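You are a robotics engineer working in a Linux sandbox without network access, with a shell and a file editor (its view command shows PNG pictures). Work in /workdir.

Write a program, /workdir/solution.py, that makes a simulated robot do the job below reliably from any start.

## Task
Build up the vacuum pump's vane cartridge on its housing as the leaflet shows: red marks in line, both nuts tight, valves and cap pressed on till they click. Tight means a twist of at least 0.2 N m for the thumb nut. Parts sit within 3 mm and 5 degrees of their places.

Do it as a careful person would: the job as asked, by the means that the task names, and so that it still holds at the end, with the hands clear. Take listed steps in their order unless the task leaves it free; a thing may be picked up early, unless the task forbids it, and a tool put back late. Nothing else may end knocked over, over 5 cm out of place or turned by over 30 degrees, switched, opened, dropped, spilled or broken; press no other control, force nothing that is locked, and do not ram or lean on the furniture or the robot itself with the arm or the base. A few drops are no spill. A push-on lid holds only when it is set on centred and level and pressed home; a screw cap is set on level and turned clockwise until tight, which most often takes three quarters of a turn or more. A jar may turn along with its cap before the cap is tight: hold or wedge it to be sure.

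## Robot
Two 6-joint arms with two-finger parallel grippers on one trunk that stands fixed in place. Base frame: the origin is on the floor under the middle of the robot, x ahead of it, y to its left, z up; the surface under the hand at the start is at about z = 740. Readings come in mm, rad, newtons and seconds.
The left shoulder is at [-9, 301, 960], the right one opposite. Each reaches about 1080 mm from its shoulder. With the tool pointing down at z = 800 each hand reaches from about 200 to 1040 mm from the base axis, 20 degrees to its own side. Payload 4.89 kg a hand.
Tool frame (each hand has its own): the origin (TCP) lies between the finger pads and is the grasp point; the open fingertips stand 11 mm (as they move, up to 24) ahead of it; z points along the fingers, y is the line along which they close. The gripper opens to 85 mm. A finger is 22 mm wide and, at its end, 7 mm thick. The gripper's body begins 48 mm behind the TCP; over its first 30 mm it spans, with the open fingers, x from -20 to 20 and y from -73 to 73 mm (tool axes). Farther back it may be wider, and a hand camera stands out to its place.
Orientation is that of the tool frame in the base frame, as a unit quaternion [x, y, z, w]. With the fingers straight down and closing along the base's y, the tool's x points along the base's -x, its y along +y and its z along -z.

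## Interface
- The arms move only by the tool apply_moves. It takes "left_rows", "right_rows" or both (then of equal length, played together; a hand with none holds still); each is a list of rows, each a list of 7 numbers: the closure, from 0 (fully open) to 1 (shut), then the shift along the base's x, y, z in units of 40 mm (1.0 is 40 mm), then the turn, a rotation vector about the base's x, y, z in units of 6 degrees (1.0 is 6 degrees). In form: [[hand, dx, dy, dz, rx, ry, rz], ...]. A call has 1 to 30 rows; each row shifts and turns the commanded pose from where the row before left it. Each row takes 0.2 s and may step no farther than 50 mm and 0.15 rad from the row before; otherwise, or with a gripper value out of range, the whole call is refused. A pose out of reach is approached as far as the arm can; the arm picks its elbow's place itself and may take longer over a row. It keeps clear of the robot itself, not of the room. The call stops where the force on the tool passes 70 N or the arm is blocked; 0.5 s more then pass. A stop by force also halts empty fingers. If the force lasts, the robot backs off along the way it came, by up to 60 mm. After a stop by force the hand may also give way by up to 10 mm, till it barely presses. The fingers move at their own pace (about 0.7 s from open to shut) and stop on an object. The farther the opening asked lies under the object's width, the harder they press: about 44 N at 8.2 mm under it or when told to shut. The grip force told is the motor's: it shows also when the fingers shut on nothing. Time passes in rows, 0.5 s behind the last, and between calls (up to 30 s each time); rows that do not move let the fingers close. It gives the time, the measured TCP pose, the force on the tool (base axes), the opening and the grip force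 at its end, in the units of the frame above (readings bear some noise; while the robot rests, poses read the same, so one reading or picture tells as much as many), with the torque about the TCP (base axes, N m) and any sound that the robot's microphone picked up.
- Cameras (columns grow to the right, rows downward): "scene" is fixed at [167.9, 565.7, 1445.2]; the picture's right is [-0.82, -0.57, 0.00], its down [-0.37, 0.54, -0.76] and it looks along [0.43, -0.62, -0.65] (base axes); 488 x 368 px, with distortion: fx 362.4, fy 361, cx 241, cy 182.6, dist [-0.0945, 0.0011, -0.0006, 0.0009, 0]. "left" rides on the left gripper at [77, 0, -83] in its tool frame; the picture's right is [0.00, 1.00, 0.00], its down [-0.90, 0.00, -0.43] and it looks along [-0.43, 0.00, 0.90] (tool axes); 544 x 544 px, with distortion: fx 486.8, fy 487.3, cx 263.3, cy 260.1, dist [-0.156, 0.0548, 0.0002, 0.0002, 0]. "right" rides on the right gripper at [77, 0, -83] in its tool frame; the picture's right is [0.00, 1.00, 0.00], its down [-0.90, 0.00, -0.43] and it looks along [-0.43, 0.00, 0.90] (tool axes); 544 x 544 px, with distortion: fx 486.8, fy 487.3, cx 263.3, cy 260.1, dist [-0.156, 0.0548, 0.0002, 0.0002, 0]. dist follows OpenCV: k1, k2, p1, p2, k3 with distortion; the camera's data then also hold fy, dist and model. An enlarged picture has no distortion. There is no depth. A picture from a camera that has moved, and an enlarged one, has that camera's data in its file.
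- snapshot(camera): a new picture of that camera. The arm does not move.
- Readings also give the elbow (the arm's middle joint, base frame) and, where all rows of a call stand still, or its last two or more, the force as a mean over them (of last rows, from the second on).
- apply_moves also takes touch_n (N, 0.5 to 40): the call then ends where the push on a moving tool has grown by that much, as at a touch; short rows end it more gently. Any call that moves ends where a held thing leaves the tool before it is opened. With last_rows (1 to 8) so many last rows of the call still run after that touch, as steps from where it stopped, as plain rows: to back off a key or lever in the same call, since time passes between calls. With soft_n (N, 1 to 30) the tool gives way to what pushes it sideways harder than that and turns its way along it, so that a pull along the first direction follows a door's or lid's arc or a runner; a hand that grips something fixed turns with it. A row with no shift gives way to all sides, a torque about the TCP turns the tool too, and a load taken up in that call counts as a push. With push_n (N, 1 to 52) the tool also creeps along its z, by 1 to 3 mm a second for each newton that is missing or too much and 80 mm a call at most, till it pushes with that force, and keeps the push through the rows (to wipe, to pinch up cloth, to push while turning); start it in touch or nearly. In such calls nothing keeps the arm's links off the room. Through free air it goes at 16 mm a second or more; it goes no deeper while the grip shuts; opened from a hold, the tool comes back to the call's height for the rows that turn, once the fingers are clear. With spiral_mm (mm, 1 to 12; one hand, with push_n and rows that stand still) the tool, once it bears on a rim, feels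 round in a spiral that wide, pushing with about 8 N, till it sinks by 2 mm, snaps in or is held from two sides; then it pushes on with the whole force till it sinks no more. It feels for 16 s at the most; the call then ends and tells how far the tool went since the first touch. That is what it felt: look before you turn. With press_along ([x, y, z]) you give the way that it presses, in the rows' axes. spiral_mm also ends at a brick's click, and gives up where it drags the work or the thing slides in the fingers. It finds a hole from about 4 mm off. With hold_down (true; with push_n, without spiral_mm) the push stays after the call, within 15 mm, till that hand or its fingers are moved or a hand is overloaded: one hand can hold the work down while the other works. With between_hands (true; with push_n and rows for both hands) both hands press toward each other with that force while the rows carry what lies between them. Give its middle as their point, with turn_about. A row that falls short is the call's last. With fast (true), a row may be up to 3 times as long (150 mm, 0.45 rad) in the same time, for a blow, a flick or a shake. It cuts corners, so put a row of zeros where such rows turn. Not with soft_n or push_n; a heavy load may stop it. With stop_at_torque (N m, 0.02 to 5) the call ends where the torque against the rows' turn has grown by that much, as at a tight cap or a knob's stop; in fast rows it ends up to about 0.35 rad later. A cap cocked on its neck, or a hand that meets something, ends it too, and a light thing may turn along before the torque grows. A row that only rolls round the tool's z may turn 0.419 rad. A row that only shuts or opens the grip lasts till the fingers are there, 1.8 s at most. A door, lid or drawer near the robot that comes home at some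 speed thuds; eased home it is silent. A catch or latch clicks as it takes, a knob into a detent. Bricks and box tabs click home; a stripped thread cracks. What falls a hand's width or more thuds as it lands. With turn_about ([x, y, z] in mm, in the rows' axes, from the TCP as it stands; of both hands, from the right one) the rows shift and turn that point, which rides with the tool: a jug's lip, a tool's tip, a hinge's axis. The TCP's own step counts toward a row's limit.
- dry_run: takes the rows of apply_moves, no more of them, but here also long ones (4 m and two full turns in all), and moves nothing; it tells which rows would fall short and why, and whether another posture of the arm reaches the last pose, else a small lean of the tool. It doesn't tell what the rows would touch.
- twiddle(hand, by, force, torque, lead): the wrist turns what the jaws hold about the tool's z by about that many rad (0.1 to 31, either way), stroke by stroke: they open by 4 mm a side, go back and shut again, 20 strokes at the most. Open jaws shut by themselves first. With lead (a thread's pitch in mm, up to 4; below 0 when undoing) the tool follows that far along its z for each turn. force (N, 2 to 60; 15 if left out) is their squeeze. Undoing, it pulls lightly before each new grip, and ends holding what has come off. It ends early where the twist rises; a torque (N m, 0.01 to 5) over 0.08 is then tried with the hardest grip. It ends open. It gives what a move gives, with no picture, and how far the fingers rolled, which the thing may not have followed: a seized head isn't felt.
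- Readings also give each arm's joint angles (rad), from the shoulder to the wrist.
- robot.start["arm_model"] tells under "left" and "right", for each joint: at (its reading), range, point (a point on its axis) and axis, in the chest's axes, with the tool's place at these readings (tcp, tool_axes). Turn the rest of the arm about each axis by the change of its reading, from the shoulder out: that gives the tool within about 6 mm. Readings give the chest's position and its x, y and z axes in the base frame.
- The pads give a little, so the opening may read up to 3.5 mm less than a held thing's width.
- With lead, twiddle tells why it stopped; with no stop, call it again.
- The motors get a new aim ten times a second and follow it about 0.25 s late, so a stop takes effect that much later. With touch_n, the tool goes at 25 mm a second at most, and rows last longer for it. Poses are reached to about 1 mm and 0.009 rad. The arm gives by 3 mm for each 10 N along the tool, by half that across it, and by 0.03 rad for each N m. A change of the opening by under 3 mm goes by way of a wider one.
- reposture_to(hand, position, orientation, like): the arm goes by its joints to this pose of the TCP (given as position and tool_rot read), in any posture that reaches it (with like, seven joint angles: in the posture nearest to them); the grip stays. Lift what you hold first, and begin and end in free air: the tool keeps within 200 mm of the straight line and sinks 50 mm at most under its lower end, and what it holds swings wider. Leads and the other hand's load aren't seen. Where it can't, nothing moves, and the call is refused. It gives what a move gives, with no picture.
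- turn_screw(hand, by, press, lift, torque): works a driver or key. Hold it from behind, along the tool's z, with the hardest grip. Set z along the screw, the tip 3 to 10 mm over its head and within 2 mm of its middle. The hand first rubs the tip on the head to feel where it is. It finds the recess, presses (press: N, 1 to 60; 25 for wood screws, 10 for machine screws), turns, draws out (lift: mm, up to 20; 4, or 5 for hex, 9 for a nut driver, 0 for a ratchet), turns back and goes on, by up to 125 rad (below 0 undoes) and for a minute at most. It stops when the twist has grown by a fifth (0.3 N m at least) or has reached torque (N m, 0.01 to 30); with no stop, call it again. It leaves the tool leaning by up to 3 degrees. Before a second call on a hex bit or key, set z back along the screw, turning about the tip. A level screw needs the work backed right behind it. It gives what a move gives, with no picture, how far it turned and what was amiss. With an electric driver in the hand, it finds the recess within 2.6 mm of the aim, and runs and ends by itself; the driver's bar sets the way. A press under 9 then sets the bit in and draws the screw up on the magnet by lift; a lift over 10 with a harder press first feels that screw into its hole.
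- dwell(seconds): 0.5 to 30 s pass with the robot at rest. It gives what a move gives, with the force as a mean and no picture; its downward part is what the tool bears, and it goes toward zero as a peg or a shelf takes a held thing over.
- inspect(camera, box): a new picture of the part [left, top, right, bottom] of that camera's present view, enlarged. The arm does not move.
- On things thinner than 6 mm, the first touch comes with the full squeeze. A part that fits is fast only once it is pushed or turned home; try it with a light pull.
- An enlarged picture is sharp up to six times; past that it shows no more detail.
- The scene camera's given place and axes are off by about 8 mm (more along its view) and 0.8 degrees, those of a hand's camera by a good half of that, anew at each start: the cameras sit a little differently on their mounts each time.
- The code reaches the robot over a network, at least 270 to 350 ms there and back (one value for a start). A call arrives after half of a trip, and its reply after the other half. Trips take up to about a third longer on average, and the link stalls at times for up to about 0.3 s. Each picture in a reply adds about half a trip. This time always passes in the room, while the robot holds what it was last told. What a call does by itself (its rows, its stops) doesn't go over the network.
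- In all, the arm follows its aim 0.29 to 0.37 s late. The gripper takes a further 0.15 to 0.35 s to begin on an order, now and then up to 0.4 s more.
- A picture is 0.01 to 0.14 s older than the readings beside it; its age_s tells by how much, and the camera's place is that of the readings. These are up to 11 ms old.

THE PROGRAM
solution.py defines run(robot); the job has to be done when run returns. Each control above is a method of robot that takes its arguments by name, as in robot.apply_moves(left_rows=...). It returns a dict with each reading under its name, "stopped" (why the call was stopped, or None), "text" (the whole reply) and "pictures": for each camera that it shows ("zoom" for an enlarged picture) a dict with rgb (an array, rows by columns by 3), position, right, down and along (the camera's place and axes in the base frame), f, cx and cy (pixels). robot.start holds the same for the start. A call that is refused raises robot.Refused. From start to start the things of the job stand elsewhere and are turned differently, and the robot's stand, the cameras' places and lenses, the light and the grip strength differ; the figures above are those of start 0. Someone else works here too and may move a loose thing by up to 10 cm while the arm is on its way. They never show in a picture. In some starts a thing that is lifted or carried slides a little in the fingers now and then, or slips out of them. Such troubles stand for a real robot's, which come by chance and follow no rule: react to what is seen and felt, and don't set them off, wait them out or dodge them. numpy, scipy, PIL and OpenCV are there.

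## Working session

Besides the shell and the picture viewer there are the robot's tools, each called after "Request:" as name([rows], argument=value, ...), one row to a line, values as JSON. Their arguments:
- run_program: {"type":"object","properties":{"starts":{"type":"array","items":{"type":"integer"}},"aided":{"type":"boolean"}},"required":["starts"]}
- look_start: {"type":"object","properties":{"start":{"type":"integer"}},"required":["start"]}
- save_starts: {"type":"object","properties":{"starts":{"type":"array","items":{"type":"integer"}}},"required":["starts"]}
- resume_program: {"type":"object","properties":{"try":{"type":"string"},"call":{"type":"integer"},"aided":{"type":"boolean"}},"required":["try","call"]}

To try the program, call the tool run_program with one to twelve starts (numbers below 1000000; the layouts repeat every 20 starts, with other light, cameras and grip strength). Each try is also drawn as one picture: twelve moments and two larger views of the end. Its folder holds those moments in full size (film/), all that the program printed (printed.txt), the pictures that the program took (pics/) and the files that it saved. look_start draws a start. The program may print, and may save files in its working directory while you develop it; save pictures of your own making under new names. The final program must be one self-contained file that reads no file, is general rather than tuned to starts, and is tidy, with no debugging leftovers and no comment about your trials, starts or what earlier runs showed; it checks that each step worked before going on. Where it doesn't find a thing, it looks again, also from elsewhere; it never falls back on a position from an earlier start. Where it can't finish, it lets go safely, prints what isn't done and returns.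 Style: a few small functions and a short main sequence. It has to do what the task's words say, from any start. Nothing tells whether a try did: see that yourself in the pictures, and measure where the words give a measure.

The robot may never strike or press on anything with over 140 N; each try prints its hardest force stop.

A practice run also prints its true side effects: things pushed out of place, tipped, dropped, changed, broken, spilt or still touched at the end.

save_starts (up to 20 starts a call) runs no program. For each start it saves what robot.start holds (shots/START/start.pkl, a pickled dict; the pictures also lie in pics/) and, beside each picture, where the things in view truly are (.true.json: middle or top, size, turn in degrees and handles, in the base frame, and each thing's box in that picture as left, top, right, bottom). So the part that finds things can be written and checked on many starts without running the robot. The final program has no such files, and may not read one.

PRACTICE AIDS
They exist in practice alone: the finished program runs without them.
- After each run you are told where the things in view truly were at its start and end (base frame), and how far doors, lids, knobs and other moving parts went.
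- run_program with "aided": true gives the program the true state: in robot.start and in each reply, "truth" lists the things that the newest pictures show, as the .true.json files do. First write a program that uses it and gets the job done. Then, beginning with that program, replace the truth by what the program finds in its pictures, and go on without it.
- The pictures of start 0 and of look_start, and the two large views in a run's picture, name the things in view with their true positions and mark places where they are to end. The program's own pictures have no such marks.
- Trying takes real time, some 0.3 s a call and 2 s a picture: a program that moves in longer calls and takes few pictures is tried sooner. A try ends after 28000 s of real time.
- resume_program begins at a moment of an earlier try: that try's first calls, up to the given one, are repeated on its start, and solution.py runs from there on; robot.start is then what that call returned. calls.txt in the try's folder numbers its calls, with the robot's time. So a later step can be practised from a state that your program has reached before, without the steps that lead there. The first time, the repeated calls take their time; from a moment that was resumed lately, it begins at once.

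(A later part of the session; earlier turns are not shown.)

View /tmp/a.png

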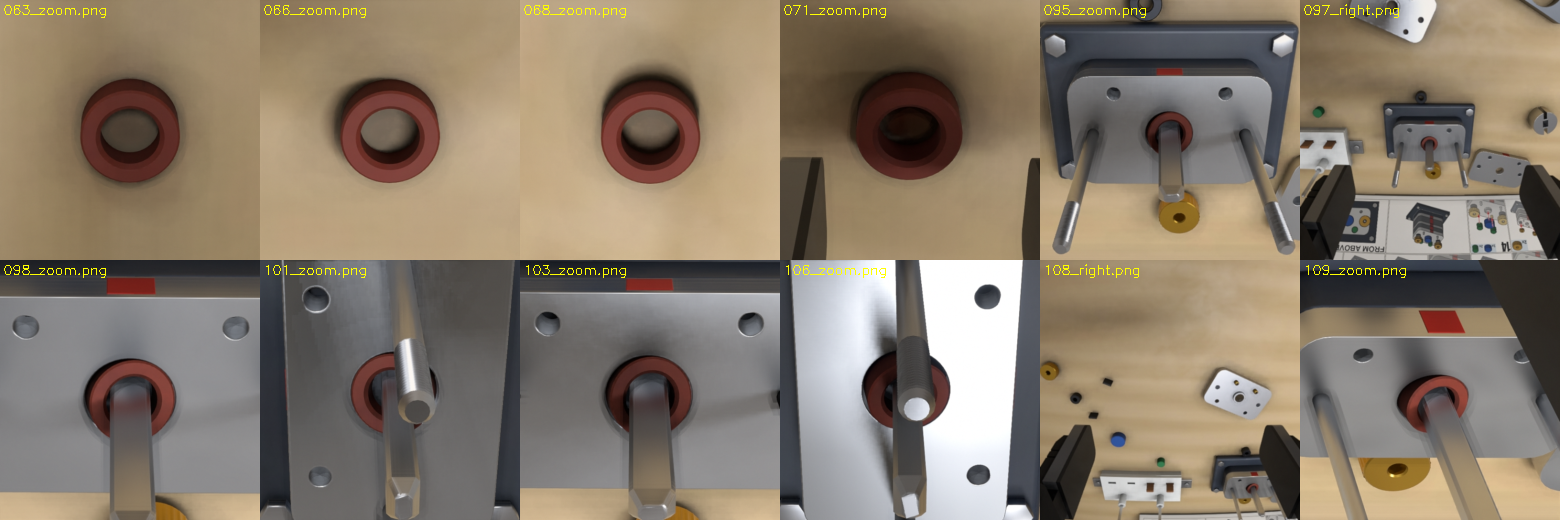

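```bash
cd /workdir && wc -l src/*.py && cat src/f_job.py
```

```text
   335 src/a_shapes.py
   495 src/b_vision.py
   241 src/c_bench.py
   155 src/d_arm.py
   219 src/e_plan.py
   566 src/f_job.py
  2011 total


# ---------------------------------------------------------------- the job

STEPS = [
    Step(SEAL, 0, 0, -9, (SHAFT_TOP, 0), 0),
    Step(TALL_ROTOR, 0, 0, 0, (SHAFT_TOP,)),
    Step(TALL_STATOR, 0, 0, 0, (STUD_TOP,)),
    *[Step(TALL_VANE, x, 0, 0, (24,), 24) for x in (-14.4, 14.4)],
    Step(MIDDLE_PLATE, 0, 0, 24, (STUD_TOP,)),
    Step(SHORT_ROTOR, 0, 0, 34, (SHAFT_TOP,)),
    Step(SHORT_STATOR, 0, 0, 34, (STUD_TOP,)),
    *[Step(SHORT_VANE, x, 0, 34, (50,), 50) for x in (-14.4, 14.4)],
    Step(COVER, 0, 0, 50, (STUD_TOP,)),
    *[Step(DOWEL, x, y, -11.8, (62,), 62) for x, y in DOWEL_HOLES],
    *[Step(COLLAR, x, y, 62, (STUD_TOP,)) for x, y in STUDS],
    *[Step(NUT, x, y, 72, (STUD_TOP,), finish="screw") for x, y in STUDS],
    Step(CAP, 0, 0, 62, (67,), finish="click"),
    *[Step(VALVE, x, y, 62, (68.3,), finish="click") for x, y in NIPPLES],
]

SURVEY = {"right": [(450, -170, 0, 10), (450, -370, -10, 10), (450, -370, -65, 0), (600, -370, -45, 0),
                    (730, -340, -15, 0), (610, -220, 0, 10), (760, -170, 0, 10), (745, -40, 0, 10)],
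          "left": [(450, 250, 0, 10), (450, 40, 0, 10), (600, 90, 0, 10), (600, 280, 0, 10), (730, 210, 10, 0)]}
BENCH_HEIGHT = 740.0
ATTEMPTS = 16
SEATED = 2.2       # how far over its seat a part may seem to be when it is home
THREAD = 6.0       # how far over its seat a nut meets the thread
NUT_TORQUE, TIGHT = 0.35, 0.27  # N m: the twist asked for, and the least that is accepted


def survey_poses(arm, offset):
    return [pose(x - offset, y, 1080 - offset, yaw, pitch) @ DOWN for x, y, yaw, pitch in SURVEY[arm.side]]


class Job:
    def __init__(self, robot):
        self.robot, self.arms = robot, [Arm(robot, "right"), Arm(robot, "left")]
        self.bench, self.arm, self.todo = None, self.arms[1], list(STEPS)
        self.site = self.arm.tool  # where a part was last taken from
        self.combed = set()        # the kinds that the whole bench has been searched for in vain

    # ---- getting about

    def use(self, arm):
        """Send the other arm to its rest before this one works."""
        if self.arm is not arm:
            self.travel(self.arm.rest)
        self.arm = arm

    def above(self, tool):
        """The pose over this one at which the hand and its load clear the studs."""
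        hang = max(25, np.linalg.norm(self.arm.held.pose[:3, 3])) if self.arm.held else 25
        return raised(tool, max(0, self.bench.housing[2, 3] + STUD_TOP + 14 + hang - tool[2, 3]))

    def refuge(self, tool):
        """The nearest upright pose at which the hand may turn, clear of the leaflet and the wall."""
        x, y, z = tool[:3, 3]
        x, y = min(x, self.bench.housing[0, 3] + 40 + 0.5 * (z - 900)), max(y, self.bench.walls[1].pose[1, 3] + 320)
        return pose(x, y, z, self.arm.twist(tool) - self.arm.twist(pose(x, y, z) @ DOWN)) @ DOWN

    def travel(self, goal):
        arm = self.arm
        if self.bench is None:
            return arm.move(goal)
        start, end = self.above(arm.tool), self.above(goal)
        if apart(start, end) < 15 and np.linalg.norm(turn_between(start, end)) < 10:
            return arm.move(goal)
        return arm.move(start, self.refuge(start), self.refuge(end), end, goal)

    def approach(self, goal):
        """Travel to a pose that work starts from; a move ends early where it touches the edge of the reach."""
        for _ in range(2):
            self.travel(goal)
            if apart(self.arm.tool, goal) < 15:
                return
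            say("FELL SHORT", self.arm.tool[:3, 3], goal[:3, 3])
            self.arm.move(self.refuge(self.above(self.arm.tool)))
        raise Trouble(f"the {self.arm.side} arm does not reach far enough")

    def look_from(self, arm, tool):
        self.use(arm)
        arm.opening = FULL_OPENING
        self.travel(tool)
        return arm.snapshot()

    # ---- finding things

    def calibrate(self, guess):
        """Look at the housing from several sides, to learn its pose and the camera's mount."""
        arm, point, views = self.arm, guess[:3, 3], []
        ahead = -arm.twist(pose(*point) @ DOWN)
        level = [pose(*point + 130 * UP, ahead + turn) @ DOWN for turn in (-80, 80)]
        for tool in (aimed(point, 250, ahead, 12), level[0], aimed(point, 250, ahead, -20, 55),
                     aimed(point, 250, ahead, -20, -55), level[1]):
            arm.move(tool)
            views.append(arm.close_up(point + 10 * UP, 85))
        found = calibrate(views, guess)
        say(arm.side, "housing", found.pose[:3, 3], heading(found.pose), found.score, arm.camera.offset)
        if found.score < 0.5:
            raise Trouble(f"the {arm.side} camera does not make out the housing")
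        arm.housing = found.pose
        return views

    def map_bench(self, offset):
        right, left = self.arms
        views = [self.look_from(right, tool) for tool in survey_poses(right, offset)]
        found = strongest([part for view in views for part in housings(view, BENCH_HEIGHT)])
        if not found:
            raise Trouble("the housing is not in sight")
        close = self.calibrate(found[0].pose)
        views += [self.look_from(left, tool) for tool in survey_poses(left, offset)]
        close += self.calibrate(right.housing)
        self.bench = Bench(right.housing, views)
        for view in views + close:
            self.bench.observe(view, self.wanted())
        for view in close:
            if self.lacks(SHORT_VANE):
                self.bench.search_top(view, self.bench.flange, [SHORT_VANE])
        say("parts", [(p.kind.name, int(p.pose[0, 3]), int(p.pose[1, 3]), round(float(p.score), 2)) for p in self.bench.parts])

    def explore(self):
        """Map the bench; where that fails, once more from other places."""
        try:
            self.map_bench(0)
        except Trouble as trouble:
            print(f"{trouble}; looking again")
            self.map_bench(40)

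    def wanted(self):
        return [step.kind for step in self.todo]

    def nearest(self, point):
        """Take the arm into use that looks best at a point; far out, each reaches only its own side."""
        self.use(self.arms[int(point[1] > (100 if point[0] < 740 else 0))])
        return self.arm

    def vantage(self, part, yaws, *tools):
        """Of some tool poses and those that look at a part from some sides, the first with a good view."""
        aims = [self.refuge(self.above(aimed(part.pose[:3, 3], 230, yaw))) for yaw in yaws]
        return max([*tools, *filter(self.arm.reaches, aims)], default=None,
                   key=lambda tool: min(0.7, self.bench.visible(part, tool)))

    def examine(self, part, radius):
        """See from three sides how a part lies that is thought to be within a radius of some pose."""
        arm, bench, views = self.nearest(part.middle), self.bench, []
        for yaws in ((-90, -130, -50), (0, -25, 25), (90, 130, 50)):
            if (tool := self.vantage(part, yaws)) is not None:
                arm.opening = FULL_OPENING
                self.travel(tool)
                views.append(arm.close_up(part.middle, max(part.size[0], part.size[3] / 2) + radius + 10))
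        seen = bench.make_out(views, part.kind.upright, part.middle, radius, part) if views else replace(part, score=0)
        say("examined", part.kind.name, part.middle, radius, seen.kind.size[3], seen.middle, round(leaning(seen.pose)), seen.score, views=views, parts=[seen], ctx=(self, part, radius))
        confirmed = seen.score >= 0.55 and seen.kind.upright is part.kind.upright
        bench.forget(part, doubt=not confirmed)
        if seen.score >= 0.55:
            bench.keep([seen := replace(seen, score=max(seen.score, 0.7))], certain=seen.score > 0.7)
        return seen if confirmed and seen in bench.parts else None

    def lookouts(self, kind):
        """Arms and poses to look from: round the hand and its last pick, at unknown things, everywhere."""
        unknown = [thing.pose for thing in self.bench.clutter if thing.pose[1, 3] < 340
                   and abs(max(thing.size[:2]) - max(kind.size[0], kind.height / 2)) < 12]
        spots = [(self.arm.tool, (0,)), (self.site, (0, 80, -80)), *[(spot, (0,)) for spot in unknown],
                 (self.bench.housing, (0, 80, -80))]
        for spot, yaws in spots:
            arm = self.nearest(spot[:3, 3])
            yield from ((arm, self.refuge(aimed([*spot[:2, 3], self.bench.z], 350, yaw))) for yaw in yaws)
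        for offset in (0, 40):
            for arm in sorted(self.arms, key=lambda arm: arm is not self.arm):
                yield from ((arm, tool) for tool in survey_poses(arm, offset))

    def search(self, view, kind):
        """Go over a picture for a kind in any posture, enlarging the fixtures and what has its colour."""
        arm, bench, clues = self.arm, self.bench, []
        bench.upset.add(kind)
        bench.observe(view, self.wanted())
        say("search", kind.name, [(p.kind.size, p.pose[:3, 3].round(), round(float(p.score), 2)) for p in bench.parts_of(kind)], np.array(bench.clues(view, kind)).round().tolist(), view=view, parts=bench.parts)
        for spot in bench.clues(view, kind) * self.lacks(kind):
            clues += bench.clues(arm.close_up(spot, max(kind.size[0], kind.height / 2) + 22), kind)[:1]
        for fixture, supports in ((bench.rack, [bench.rack]), (bench.flange, [bench.flange, bench.top()])):
            if self.lacks(kind) and (kind is DOWEL or not clues) and view.takes_in(fixture):
                close = arm.close_up(apply(fixture.pose, 25 * UP), fixture.size[0] + 25)
                if kind is DOWEL and fixture is bench.rack:
                    bench.keep(bench.racked_pins(close))
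                    clues += [pin.middle for pin in bench.empty_sleeves() if not bench.doubted(kind, pin.middle)]
                for support in supports * (not clues):
                    bench.search_top(close, support, [kind, *FALLEN.get(kind, [])])
                say("search", kind.name, [(p.kind.size, p.pose[:3, 3].round(), round(float(p.score), 2)) for p in bench.parts_of(kind)], view=close, parts=bench.parts)
        for part in bench.parts_of(kind):
            if part.score < 0.7 and not part.sunk and not self.lacks(kind):
                self.examine(part, 8)
        shape = FALLEN[kind][0] if kind is DOWEL else kind
        for spot in clues:
            if self.lacks(kind):
                self.examine(Part(shape, pose(*spot - shape.height / 2 * UP)), 8 + shape.size[0] / 2)

    def lacks(self, kind):
        return len(self.bench.parts_of(kind)) < (1 if kind in self.combed else self.wanted().count(kind))

    def locate(self, kind):
        """The next part of a kind to take; if too few are known, they are searched for first."""
        for _ in range(2):
            bench, lookouts = self.bench, self.lookouts(kind)
            while self.lacks(kind) and (lookout := next(lookouts, None)):
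                self.search(self.look_from(*lookout), kind)
            if self.lacks(kind):
                self.combed.add(kind)
            if bench.parts_of(kind):
                return max(bench.parts_of(kind), key=lambda part: part.score + overlap(part, bench.top()))
            bench.doubts = []
        raise Missing(f"no {kind.name} can be found")

    # ---- planning

    def seat(self, arm, step):
        """A step's pose as an arm sees it; the vanes go where their rotor's slots are."""
        frame = self.bench.rotor if step.kind in (TALL_VANE, SHORT_VANE) and step.gates else np.eye(4)
        return arm.housing @ frame @ pose(step.x, step.y, step.z)

    def asides(self, kind, part=None):
        """Places in the open where a part can be set down, to be gripped anew."""
        bench = self.bench
        if kind is DOWEL:
            spots = [apply(inverse(bench.housing), pin.pose[:3, 3]) for pin in bench.empty_sleeves()]
            return [Step(kind, x, y, z, (z + SLEEVE_DEPTH,), z + SLEEVE_DEPTH) for x, y, z in spots]
        return [Step(kind, x, y, -HOUSING_HEIGHT, (), period=180 * bool(kind.righted), gap=12)
                for x, y in bench.free_spots(kind, part)]

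    def plan(self, part, step):
        """An arm, a grip and where it takes the part: to its place if possible, else a stage nearer."""
        kind, places = part.kind, [step] * (part.kind.upright is step.kind)
        ways = [(partial(plain_grips, kind, False), self.asides(kind, part))]
        if kind.righted:
            ways.insert(0, (partial(turning_grips, kind), places * (step.kind is DOWEL) + self.asides(kind.righted, part)))
        elif kind is DOWEL or not part.tilted:
            ways.insert(0, (partial(plain_grips, kind, True), places))
        arms = sorted(self.arms, key=lambda arm: np.linalg.norm(part.pose[:3, 3] - arm.base) + 130 * (arm.side == "left"))
        for batches, goals in ways:
            for goal, arm in product(goals, arms):
                if grip := best_grip(arm, part, batches(), self.bench, goal, self.seat(arm, goal)):
                    return arm, grip, goal
        return min(arms, key=lambda arm: not in_reach(arm, raised(pose(*part.pose[:3, 3]) @ DOWN, 40))), None, None

    # ---- taking a part

    def revisit(self, part, step):
        """A part as it lies now, since it may have been moved or knocked over; None if it is gone."""
        if (step.kind in self.bench.upset or part.score < 0.7) and not part.sunk:
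            return self.examine(part, 8)
        arm, grip, _ = self.plan(part, step)
        self.use(arm)
        upright = grip and leaning(grip.pose) < 5
        hover = self.above(grip.tool(part.pose)) if upright else self.refuge(self.above(aimed(part.pose[:3, 3], 230, 0)))
        self.bench.observe(self.look_from(arm, hover), self.wanted())
        return min(self.bench.parts_of(step.kind), key=lambda other: apart(other.pose, part.pose), default=None)

    def fetch(self, step):
        """Take up a part for a step, or one in its way; gives where that is to go, or None if it was dragged."""
        part = self.revisit(self.locate(step.kind), step)
        if part is None:
            raise Trouble(f"the {step.kind.name} is no longer there")
        arm, grip, goal = self.plan(part, step)
        way = None if grip else best_drag(arm, part, self.bench.obstacles(but=part))
        if not grip and not way:
            part = self.hindrance(part, step)
            arm, grip, goal = self.plan(part, step)
        say("plan", part.kind.size, part.pose[:3, 3], heading(part.pose), arm.side, grip and ("turn" if grip.turned else "plain"), "direct" if goal is step else goal and (goal.x, goal.y))
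        self.use(arm)
        self.site = part.pose
        if grip:
            self.pick(part, grip)
        else:
            self.drag(part, *way)
        return goal

    def hindrance(self, part, step):
        """The nearest loose part that hems another in and can itself be moved aside."""
< truncated 22 characters > distance_from(other, part.middle) - part.size[0] for other in self.bench.sure(but=part)}
        for other in sorted(gaps, key=gaps.get):
            if gaps[other] < 40 and not other.sunk and self.plan(other, step)[1]:
                return other
        self.bench.forget(part, doubt=True)
        raise Trouble(f"there is no room to take the {part.kind.name}")

    def look_closely(self, part, *tools):
        """A part's exact pose, seen from a given pose or a better one; a fallen part's is known already."""
        arm, kind = self.arm, part.kind
        guess = raised(part.pose, arm.housing[2, 3] - self.bench.housing[2, 3])
        tool = self.vantage(part, (0, 45, -45, 90, -90, 130, -130), *tools)
        if kind.righted or part.tilted or tool is None:
            return guess
        if not any(tool is given for given in tools):
            arm.opening = FULL_OPENING
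        self.approach(tool)
        view = arm.close_up(apply(guess, max(0.7 * kind.height, kind.height - 12) * UP), kind.size[0] + 16)
        seen = refind(view, kind.above(max(part.sunk - 1, kind.height - 36)), guess, 4, 6 if kind.period else 0)
        say("look", kind.name, kind.size[3], arm.side, part.pose[:3, 3], seen.pose[:3, 3] - guess[:3, 3], seen.score, view=view, parts=[seen])
        for family in FAMILIES[:2]:
            if kind in family:
                rival = identify(view, sorted(family, key=lambda other: other is not kind), seen.pose)
                if rival.score > max(0.5, seen.score + 0.1):
                    self.bench.forget(part)
                    self.bench.keep([rival])
                    raise Trouble(f"the {kind.name} is not as it seemed to be")
        if seen.score < (0.25 if kind in self.bench.upset else 0.42):  # an upset part has just been looked over
            self.examine(part, 16)
            raise Trouble(f"the {kind.name} is not where it seemed to be")
        return seen.pose if seen.score > 0.42 else guess

    def hover(self, part, grip):
        """Line the open fingers up over a part; gives their pose just clear of it and their pose round it."""
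        arm, kind = self.arm, part.kind
        clear = kind.height + 3 - apply(inverse(grip.pose), [(x, 0, 24) for x in (-11, 11)])[:, 2].min()
        gap, near = grip.opened - grip.width, self.bench.around(part)
        free = headroom(arm, grip.tool(part.pose @ pose(z=clear)), grip.points(gap), near)
        arm.opening = grip.opened
        place = self.look_closely(part, raised(grip.tool(part.pose), clear + free + 18))
        over, tool = grip.tool(place @ pose(z=clear)), grip.tool(place)
        if arm.opening != grip.opened or kind.righted or part.tilted:
            arm.opening = grip.opened
            self.approach(raised(over, free + 18))
        room = min(clearances(arm, [tool], grip.points(gap), near)[0], gap / 2)
        arm.settle(raised(over, free), PADS, np.clip(room - 2, 0.7, 20))
        return over, tool

    def descend(self, grip, over, tool):
        """Lower the fingers round a part; what stops them is noted, so that the next plan avoids it."""
        arm, kind, bumps = self.arm, grip.kind, self.bench.bumps
        touched = arm.move(over, raised(tool, -2 * (kind.height < 6)), pace=4, touch_n=5)["stopped"]
        short = arm.tool[2, 3] - tool[2, 3]
        if touched and short > 2.5:
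            tips = apply(arm.tool, [(0, side * (grip.opened / 2 + 3), 24) for side in (-1, 1)])
            bumps += [post(pose(*tip), 0, 0, 3, 0) for tip in tips]
            raise Trouble(f"the fingers met something beside the {kind.name}")
        if grip.turned and short > 6:
            bumps.append(post(pose(*arm.joints(tool)[0]), 0, 0, 3, 0))
            raise Trouble(f"the {arm.side} arm does not get down to the {kind.name}")
        if kind.height > 6:
            arm.settle(tool, PADS, 0.8 if abs(grip.pose[0, 3]) > 2 or kind.bite < 7 else 1.6)
        elif grip.turned and not kind.round:
            arm.settle_on_ground(tool)

    def pick(self, part, grip):
        """Grip a part, and check by the opening that it is held."""
        arm = self.arm
        arm.latched = False
        over, tool = self.hover(part, grip)
        self.descend(grip, over, tool)
        offset = apply(inverse(arm.tool) @ tool, PADS) - PADS
        arm.set_fingers(grip.width - 10)
        self.bench.forget(part, doubt=not grip.fits(arm.width))
        say("gripped", arm.width, "grip", grip.pose[:3, 3], round(leaning(grip.pose)), grip.opened, "slip", offset)
        if not grip.fits(arm.width):
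            raise Trouble(f"the fingers missed the {part.kind.name}")
        arm.held = replace(grip.carried, pose=nudged(grip.carried.pose, offset * [1, 0, 1]))

    def drag(self, part, tool, shift):
        """Slide a part that is too hemmed in to grip out into the open."""
        arm = self.arm
        say("drag", part.kind.name, part.pose[:3, 3], tool[:3, 3], shift)
        tool = nudged(tool, self.look_closely(part)[:3, 3] - part.pose[:3, 3])
        self.bench.forget(part, doubt=part.score < 0.9)
        arm.opening = 0.0
        self.approach(raised(tool, 30))
        arm.settle(raised(tool, 16), PADS, 0.8)
        arm.lower(tool[2, 3] - 3, 3)
        arm.move(nudged(arm.tool, shift), pace=3, push_n=6 if part.size[1] < 20 else 20, press_along=[0, 0, -1])
        say("dragged", arm.tool[:3, 3] - tool[:3, 3])
        arm.move(self.above(arm.tool))

    # ---- setting a part on

    def measure_swing(self):
        """See how a long pin hangs in the fingers, as a small swing moves its end far."""
        arm, grip = self.arm, self.arm.held
        view = arm.close_up(apply(arm.tool @ grip.pose, grip.kind.height / 2 * UP), 48)
        pads = apply(inverse(grip.pose), PADS)
        seen = fit([view], grip.kind, view.tool @ grip.pose, (0.4, 0.3, 0.3, 1, 2, 0.4), 3.5, view.tool, pads)
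        say("in hand", arm.width, (inverse(view.tool) @ seen.pose)[:3, 3] - grip.pose[:3, 3], turn_between(grip.pose, inverse(view.tool) @ seen.pose), seen.score, view=view, parts=[seen])
        if seen.score > 0.4:
            arm.held = replace(grip, pose=inverse(view.tool) @ seen.pose)

    def bring(self, step):
        """Carry the held part over its seat and line it up with what guides it; gives the seat."""
        arm = self.arm
        _, seat = best_setting(arm, arm.held, step, self.seat(arm, step), self.bench.obstacles())
        if seat is None:
            raise Trouble(f"the place for the {step.kind.name} is out of reach")
        self.approach(self.above(arm.held.tool(seat)))
        if step.kind is DOWEL:
            self.measure_swing()
        if not step.gates:
            arm.move(arm.held.tool(raised(seat, 32)))
        for gate in step.gates:
            tool = arm.held.tool(raised(seat, gate + 3 - step.z))
            arm.move(tool, pace=5, touch_n=6)
            if arm.tool[2, 3] - tool[2, 3] > 3:
                say("stopped before gate", arm.tool[2, 3] - tool[2, 3])
                break
            arm.settle(tool, arm.held.pose[:3, 3], 0.65)
            say("off by", apply(arm.tool, arm.held.pose[:3, 3]) - apply(tool, arm.held.pose[:3, 3]), turn_between(tool, arm.tool))
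        return seat

    def sink(self, step, seat):
        """Lower the held part, and wiggle it where it catches; gives how far it stays short."""
        arm = self.arm
        goal = arm.held.tool(raised(seat, arm.held.lift(step.surface - step.z) + THREAD * (step.finish == "screw")))
        arm.lower(goal[2, 3] - 2, 6)
        say("lowered", arm.tool[2, 3] - goal[2, 3])
        for radius, twist in ((1.6, 0), (2.4, 0.8), (3.2, 0.8)):
            if arm.tool[2, 3] - goal[2, 3] > SEATED and step.gates and not self.clicked(step):
                arm.wiggle(goal[:2, 3], radius, twist * bool(step.kind.period))
                say("wiggled", arm.tool[:3, 3] - goal[:3, 3], turn_between(goal, arm.tool))
        return arm.tool[2, 3] - goal[2, 3]

    def clicked(self, step):
        return step.finish == "click" and self.arm.latched

    def press(self):
        """Press the held part till it has clicked."""
        arm = self.arm
        for force in (22, 32, 40):
            if not arm.latched:
                arm.move(raised(arm.tool, -force / 3 - 3), pace=2, touch_n=force)
                say("pressed", force, arm.tool[2, 3], arm.latched)
        return arm.latched

    def screw(self, slid):
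        """Turn the held nut down till it is tight; one that has slid in the fingers is gripped anew."""
        arm = self.arm
        if slid > SEATED:
            arm.set_fingers(arm.held.width + 8)
            arm.lower(arm.tool[2, 3] - slid, 5)
        for _ in range(4):
            reply = arm.note(self.robot.twiddle(hand=arm.side, by=31, force=15, torque=NUT_TORQUE, lead=1.0))
            arm.held, arm.opening = None, arm.width
            say("twiddled", arm.tool[2, 3], reply["stopped"], reply.get("fingers rolled"))
            if reply["stopped"]:
                slipped_at = re.search(r"about ([\d.]+) N m", reply["stopped"])
                return float(slipped_at[1]) > TIGHT if slipped_at else "rose to the torque" in reply["stopped"]
        return False

    def tamp(self, seat):
        """Press the seal flush with the fingertips, as it may have cocked on its pocket's rim."""
        arm = self.arm
        arm.move(raised(arm.tool, 10))
        arm.set_fingers(16)
        flush = arm.housing[2, 3] + tip_ahead(16)
        arm.lower(flush - 2, 8)
        say("tamped", arm.tool[2, 3] - flush)
        if arm.tool[2, 3] > flush + 1.8:
            arm.wiggle(seat[:2, 3], 1.2, 0)
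            say("wiggled", arm.tool[2, 3] - flush)

    def put(self, step):
        """Set the held part at a place and let go; tells whether it was felt to be home."""
        arm, entry = self.arm, max(step.gates, default=step.z + 8)
        margin = 15 if step.kind is DOWEL else 3

        def caught():
            part = arm.tool @ arm.held.pose
            return apart(part, self.seat(arm, step)) < 4 and part[2, 3] - arm.housing[2, 3] < entry - margin

        for _ in range(3):
            seat = arm.tool @ arm.held.pose if step.gates and caught() else self.bring(step)
            short = self.sink(step, raised(seat, self.seat(arm, step)[2, 3] - seat[2, 3]))
            home = short < step.kind.height and self.press() if step.finish == "click" else short < SEATED
            if home or (caught() and step.finish != "click"):
                break
            arm.move(self.above(arm.tool))
        else:
            raise Trouble(f"the {step.kind.name} will not go into its place")
        if step.finish == "screw":
            home = self.screw(short)
        if arm.held:
            arm.set_fingers(arm.held.width + step.gap)
        if step is STEPS[0]:
            self.tamp(seat)
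        arm.move(self.above(arm.tool))
        if step not in self.todo:
            place = raised(seat, self.bench.housing[2, 3] + step.z - seat[2, 3])
            self.bench.parts.append(Part(step.kind, place, 0.65, step.surface - step.z))
        return home

    # ---- checking

    def check(self, step, felt):
        """Look at a step's place; a part that is there but not home goes back on the map."""
        arm, bench, seat = self.arm, self.bench, self.seat(self.arm, step)
        arm.opening = FULL_OPENING
        self.travel(self.above(aimed(apply(arm.housing, 40 * UP), 190, 0, -6)))
        view = arm.close_up(apply(arm.housing, (step.z + min(step.kind.height, 74)) * UP), 62)
        seen = find_over(view, step.kind, seat, max(step.gates) - step.z + 2)
        height = seen.pose[2, 3] - seat[2, 3]
        say("check", step.kind.name, felt, (inverse(seat) @ seen.pose)[:3, 3], turn_between(seat, seen.pose)[2], seen.score, view=view, parts=[seen, Part(seen.kind, seat)])
        there = seen.score > 0.5 and height > -SEATED and shows(view, seen, seat)
        proud = there and height > (5 if step.kind in (TALL_VANE, SHORT_VANE) else SEATED + 0.6)
        likely = felt or not step.finish and (there or step.kind in (DOWEL, SHORT_VANE))
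        if likely and not proud and shows(view, Part(step.kind, seat), seat, expected=felt):
            bench.add(Part(step.kind, bench.housing @ inverse(arm.housing) @ seat))
            bench.watch_rotor(view, arm.housing)
            say("rotor", bench.rotor[:2, 3], heading(bench.rotor))
            return True
        if there:
            place = bench.housing @ inverse(arm.housing) @ seen.pose
            bench.parts.append(Part(step.kind, place, 1.0, max(0.1, step.surface - step.z - height)))
        return False

    def recover(self, step):
        """Get the hand clear and empty; tells whether the part has come to its place after all."""
        arm = self.arm
        say("recover", arm.tool[:3, 3], arm.width)
        if not arm.held or self.clicked(step):
            arm.set_fingers(max(arm.opening, arm.width + 5))
        arm.move(self.above(arm.tool))
        if arm.held:
            self.set_aside()
            return False
        return apart(arm.tool, self.bench.housing) < 70 and self.check(step, self.clicked(step))

    def set_aside(self):
        arm, solids = self.arm, self.bench.obstacles()
        goals = self.asides(arm.held.kind)
        if not goals:
            raise Trouble(f"there is no place to set down the {arm.held.kind.name}")
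        self.put(max(goals, key=lambda goal: min(3, best_setting(arm, arm.held, goal, self.seat(arm, goal), solids)[0])))

    def complete(self, step):
        """Do one step, with as many fresh tries as it takes, within reason."""
        troubled, self.bench.bumps, self.bench.doubts, self.arm.latched = False, [], [], False
        for _ in range(ATTEMPTS):
            try:
                if troubled and self.recover(step):
                    return
                troubled, goal = False, self.fetch(step)
                if goal is step and self.check(step, self.put(step)):
                    return
                if goal not in (step, None):
                    self.put(goal)
            except Trouble as trouble:
                print(trouble)
                self.bench.upset.add(step.kind)
                troubled = True
        raise Trouble(f"the {step.kind.name} could not be set in its place")

    def withdraw(self):
        """Set down whatever is still held and take the hand away."""
        with suppress(Trouble, self.robot.Refused):
            if self.arm.held:
                self.set_aside()
        with suppress(Trouble, self.robot.Refused):
            self.travel(self.arm.rest)


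def run(robot):
    job = Job(robot)
    try:
        job.explore()
        while job.todo:
            checkpoint(job)
            job.complete(job.todo[0])
            job.todo.pop(0)
    except (Trouble, Missing, robot.Refused) as reason:
        print(f"Stopped, as {reason}. Not done: {', '.join(kind.name for kind in job.wanted())}.")
    job.withdraw()
```

```bash
cd /workdir && cat runs/028_start270/printed.txt && sed -n 1,90p runs/028_start270/calls.txt | cut -c1-220
```

```text
the right arm stopped in row 3 (right hand): the held thing left the tool; the commanded pose is now the measured one
Stopped, as no shaft seal can be found. Not done: shaft seal, tall rotor, tall stator, tall vane, tall vane, middle plate, short rotor, short stator, short vane, short vane, end cover, dowel pin, dowel pin, spacer collar, spacer collar, thumb nut, thumb nut, bearing cap, exhaust valve, exhaust valve.
1 2.8 s apply_moves
2 5.1 s apply_moves
3 5.5 s snapshot
4 7.7 s apply_moves
5 8.1 s snapshot
6 10.7 s apply_moves
7 11.0 s snapshot
8 13.1 s apply_moves
9 13.4 s snapshot
10 15.5 s apply_moves
11 15.8 s snapshot
12 17.9 s apply_moves
13 18.2 s snapshot
14 20.2 s apply_moves
15 20.6 s snapshot
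16 22.5 s apply_moves
17 22.8 s snapshot
18 26.1 s apply_moves
19 26.4 s inspect
20 29.7 s apply_moves
21 30.0 s inspect
22 33.5 s apply_moves
23 33.8 s inspect
24 35.7 s apply_moves
25 36.0 s inspect
26 39.4 s apply_moves
27 39.7 s inspect
28 44.5 s apply_moves
29 46.2 s apply_moves
30 46.5 s snapshot
31 48.7 s apply_moves
32 49.0 s snapshot
33 51.1 s apply_moves
34 51.4 s snapshot
35 53.7 s apply_moves
36 54.0 s snapshot
37 56.2 s apply_moves
38 56.5 s snapshot
39 59.2 s apply_moves
40 59.5 s inspect
41 62.8 s apply_moves
42 63.1 s inspect
43 66.6 s apply_moves
44 66.9 s inspect
45 68.7 s apply_moves
46 69.0 s inspect
47 72.5 s apply_moves
48 72.8 s inspect
49 85.3 s apply_moves
50 89.0 s apply_moves
51 89.3 s inspect
52 93.3 s apply_moves
53 93.6 s inspect
54 97.4 s apply_moves
55 97.8 s inspect
56 103.5 s apply_moves
57 103.9 s inspect
58 105.2 s apply_moves
59 106.5 s apply_moves
60 108.0 s apply_moves
61 111.7 s apply_moves
62 114.4 s apply_moves
63 115.5 s apply_moves
64 116.6 s apply_moves
65 120.0 s apply_moves
66 122.1 s apply_moves
67 123.6 s apply_moves
68 124.9 s apply_moves
69 126.4 s apply_moves
70 128.6 s apply_moves
71 135.3 s apply_moves
72 136.5 s apply_moves
73 138.0 s apply_moves
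74 139.5 s apply_moves
75 142.6 s apply_moves
76 142.9 s inspect
77 145.6 s apply_moves
78 145.9 s snapshot
79 146.8 s inspect
80 151.0 s apply_moves
81 151.3 s inspect
82 155.2 s apply_moves
83 155.5 s inspect
84 159.3 s apply_moves
85 159.7 s inspect
86 164.9 s apply_moves
87 165.3 s snapshot
88 166.0 s inspect
89 169.9 s apply_moves
90 170.2 s inspect
```

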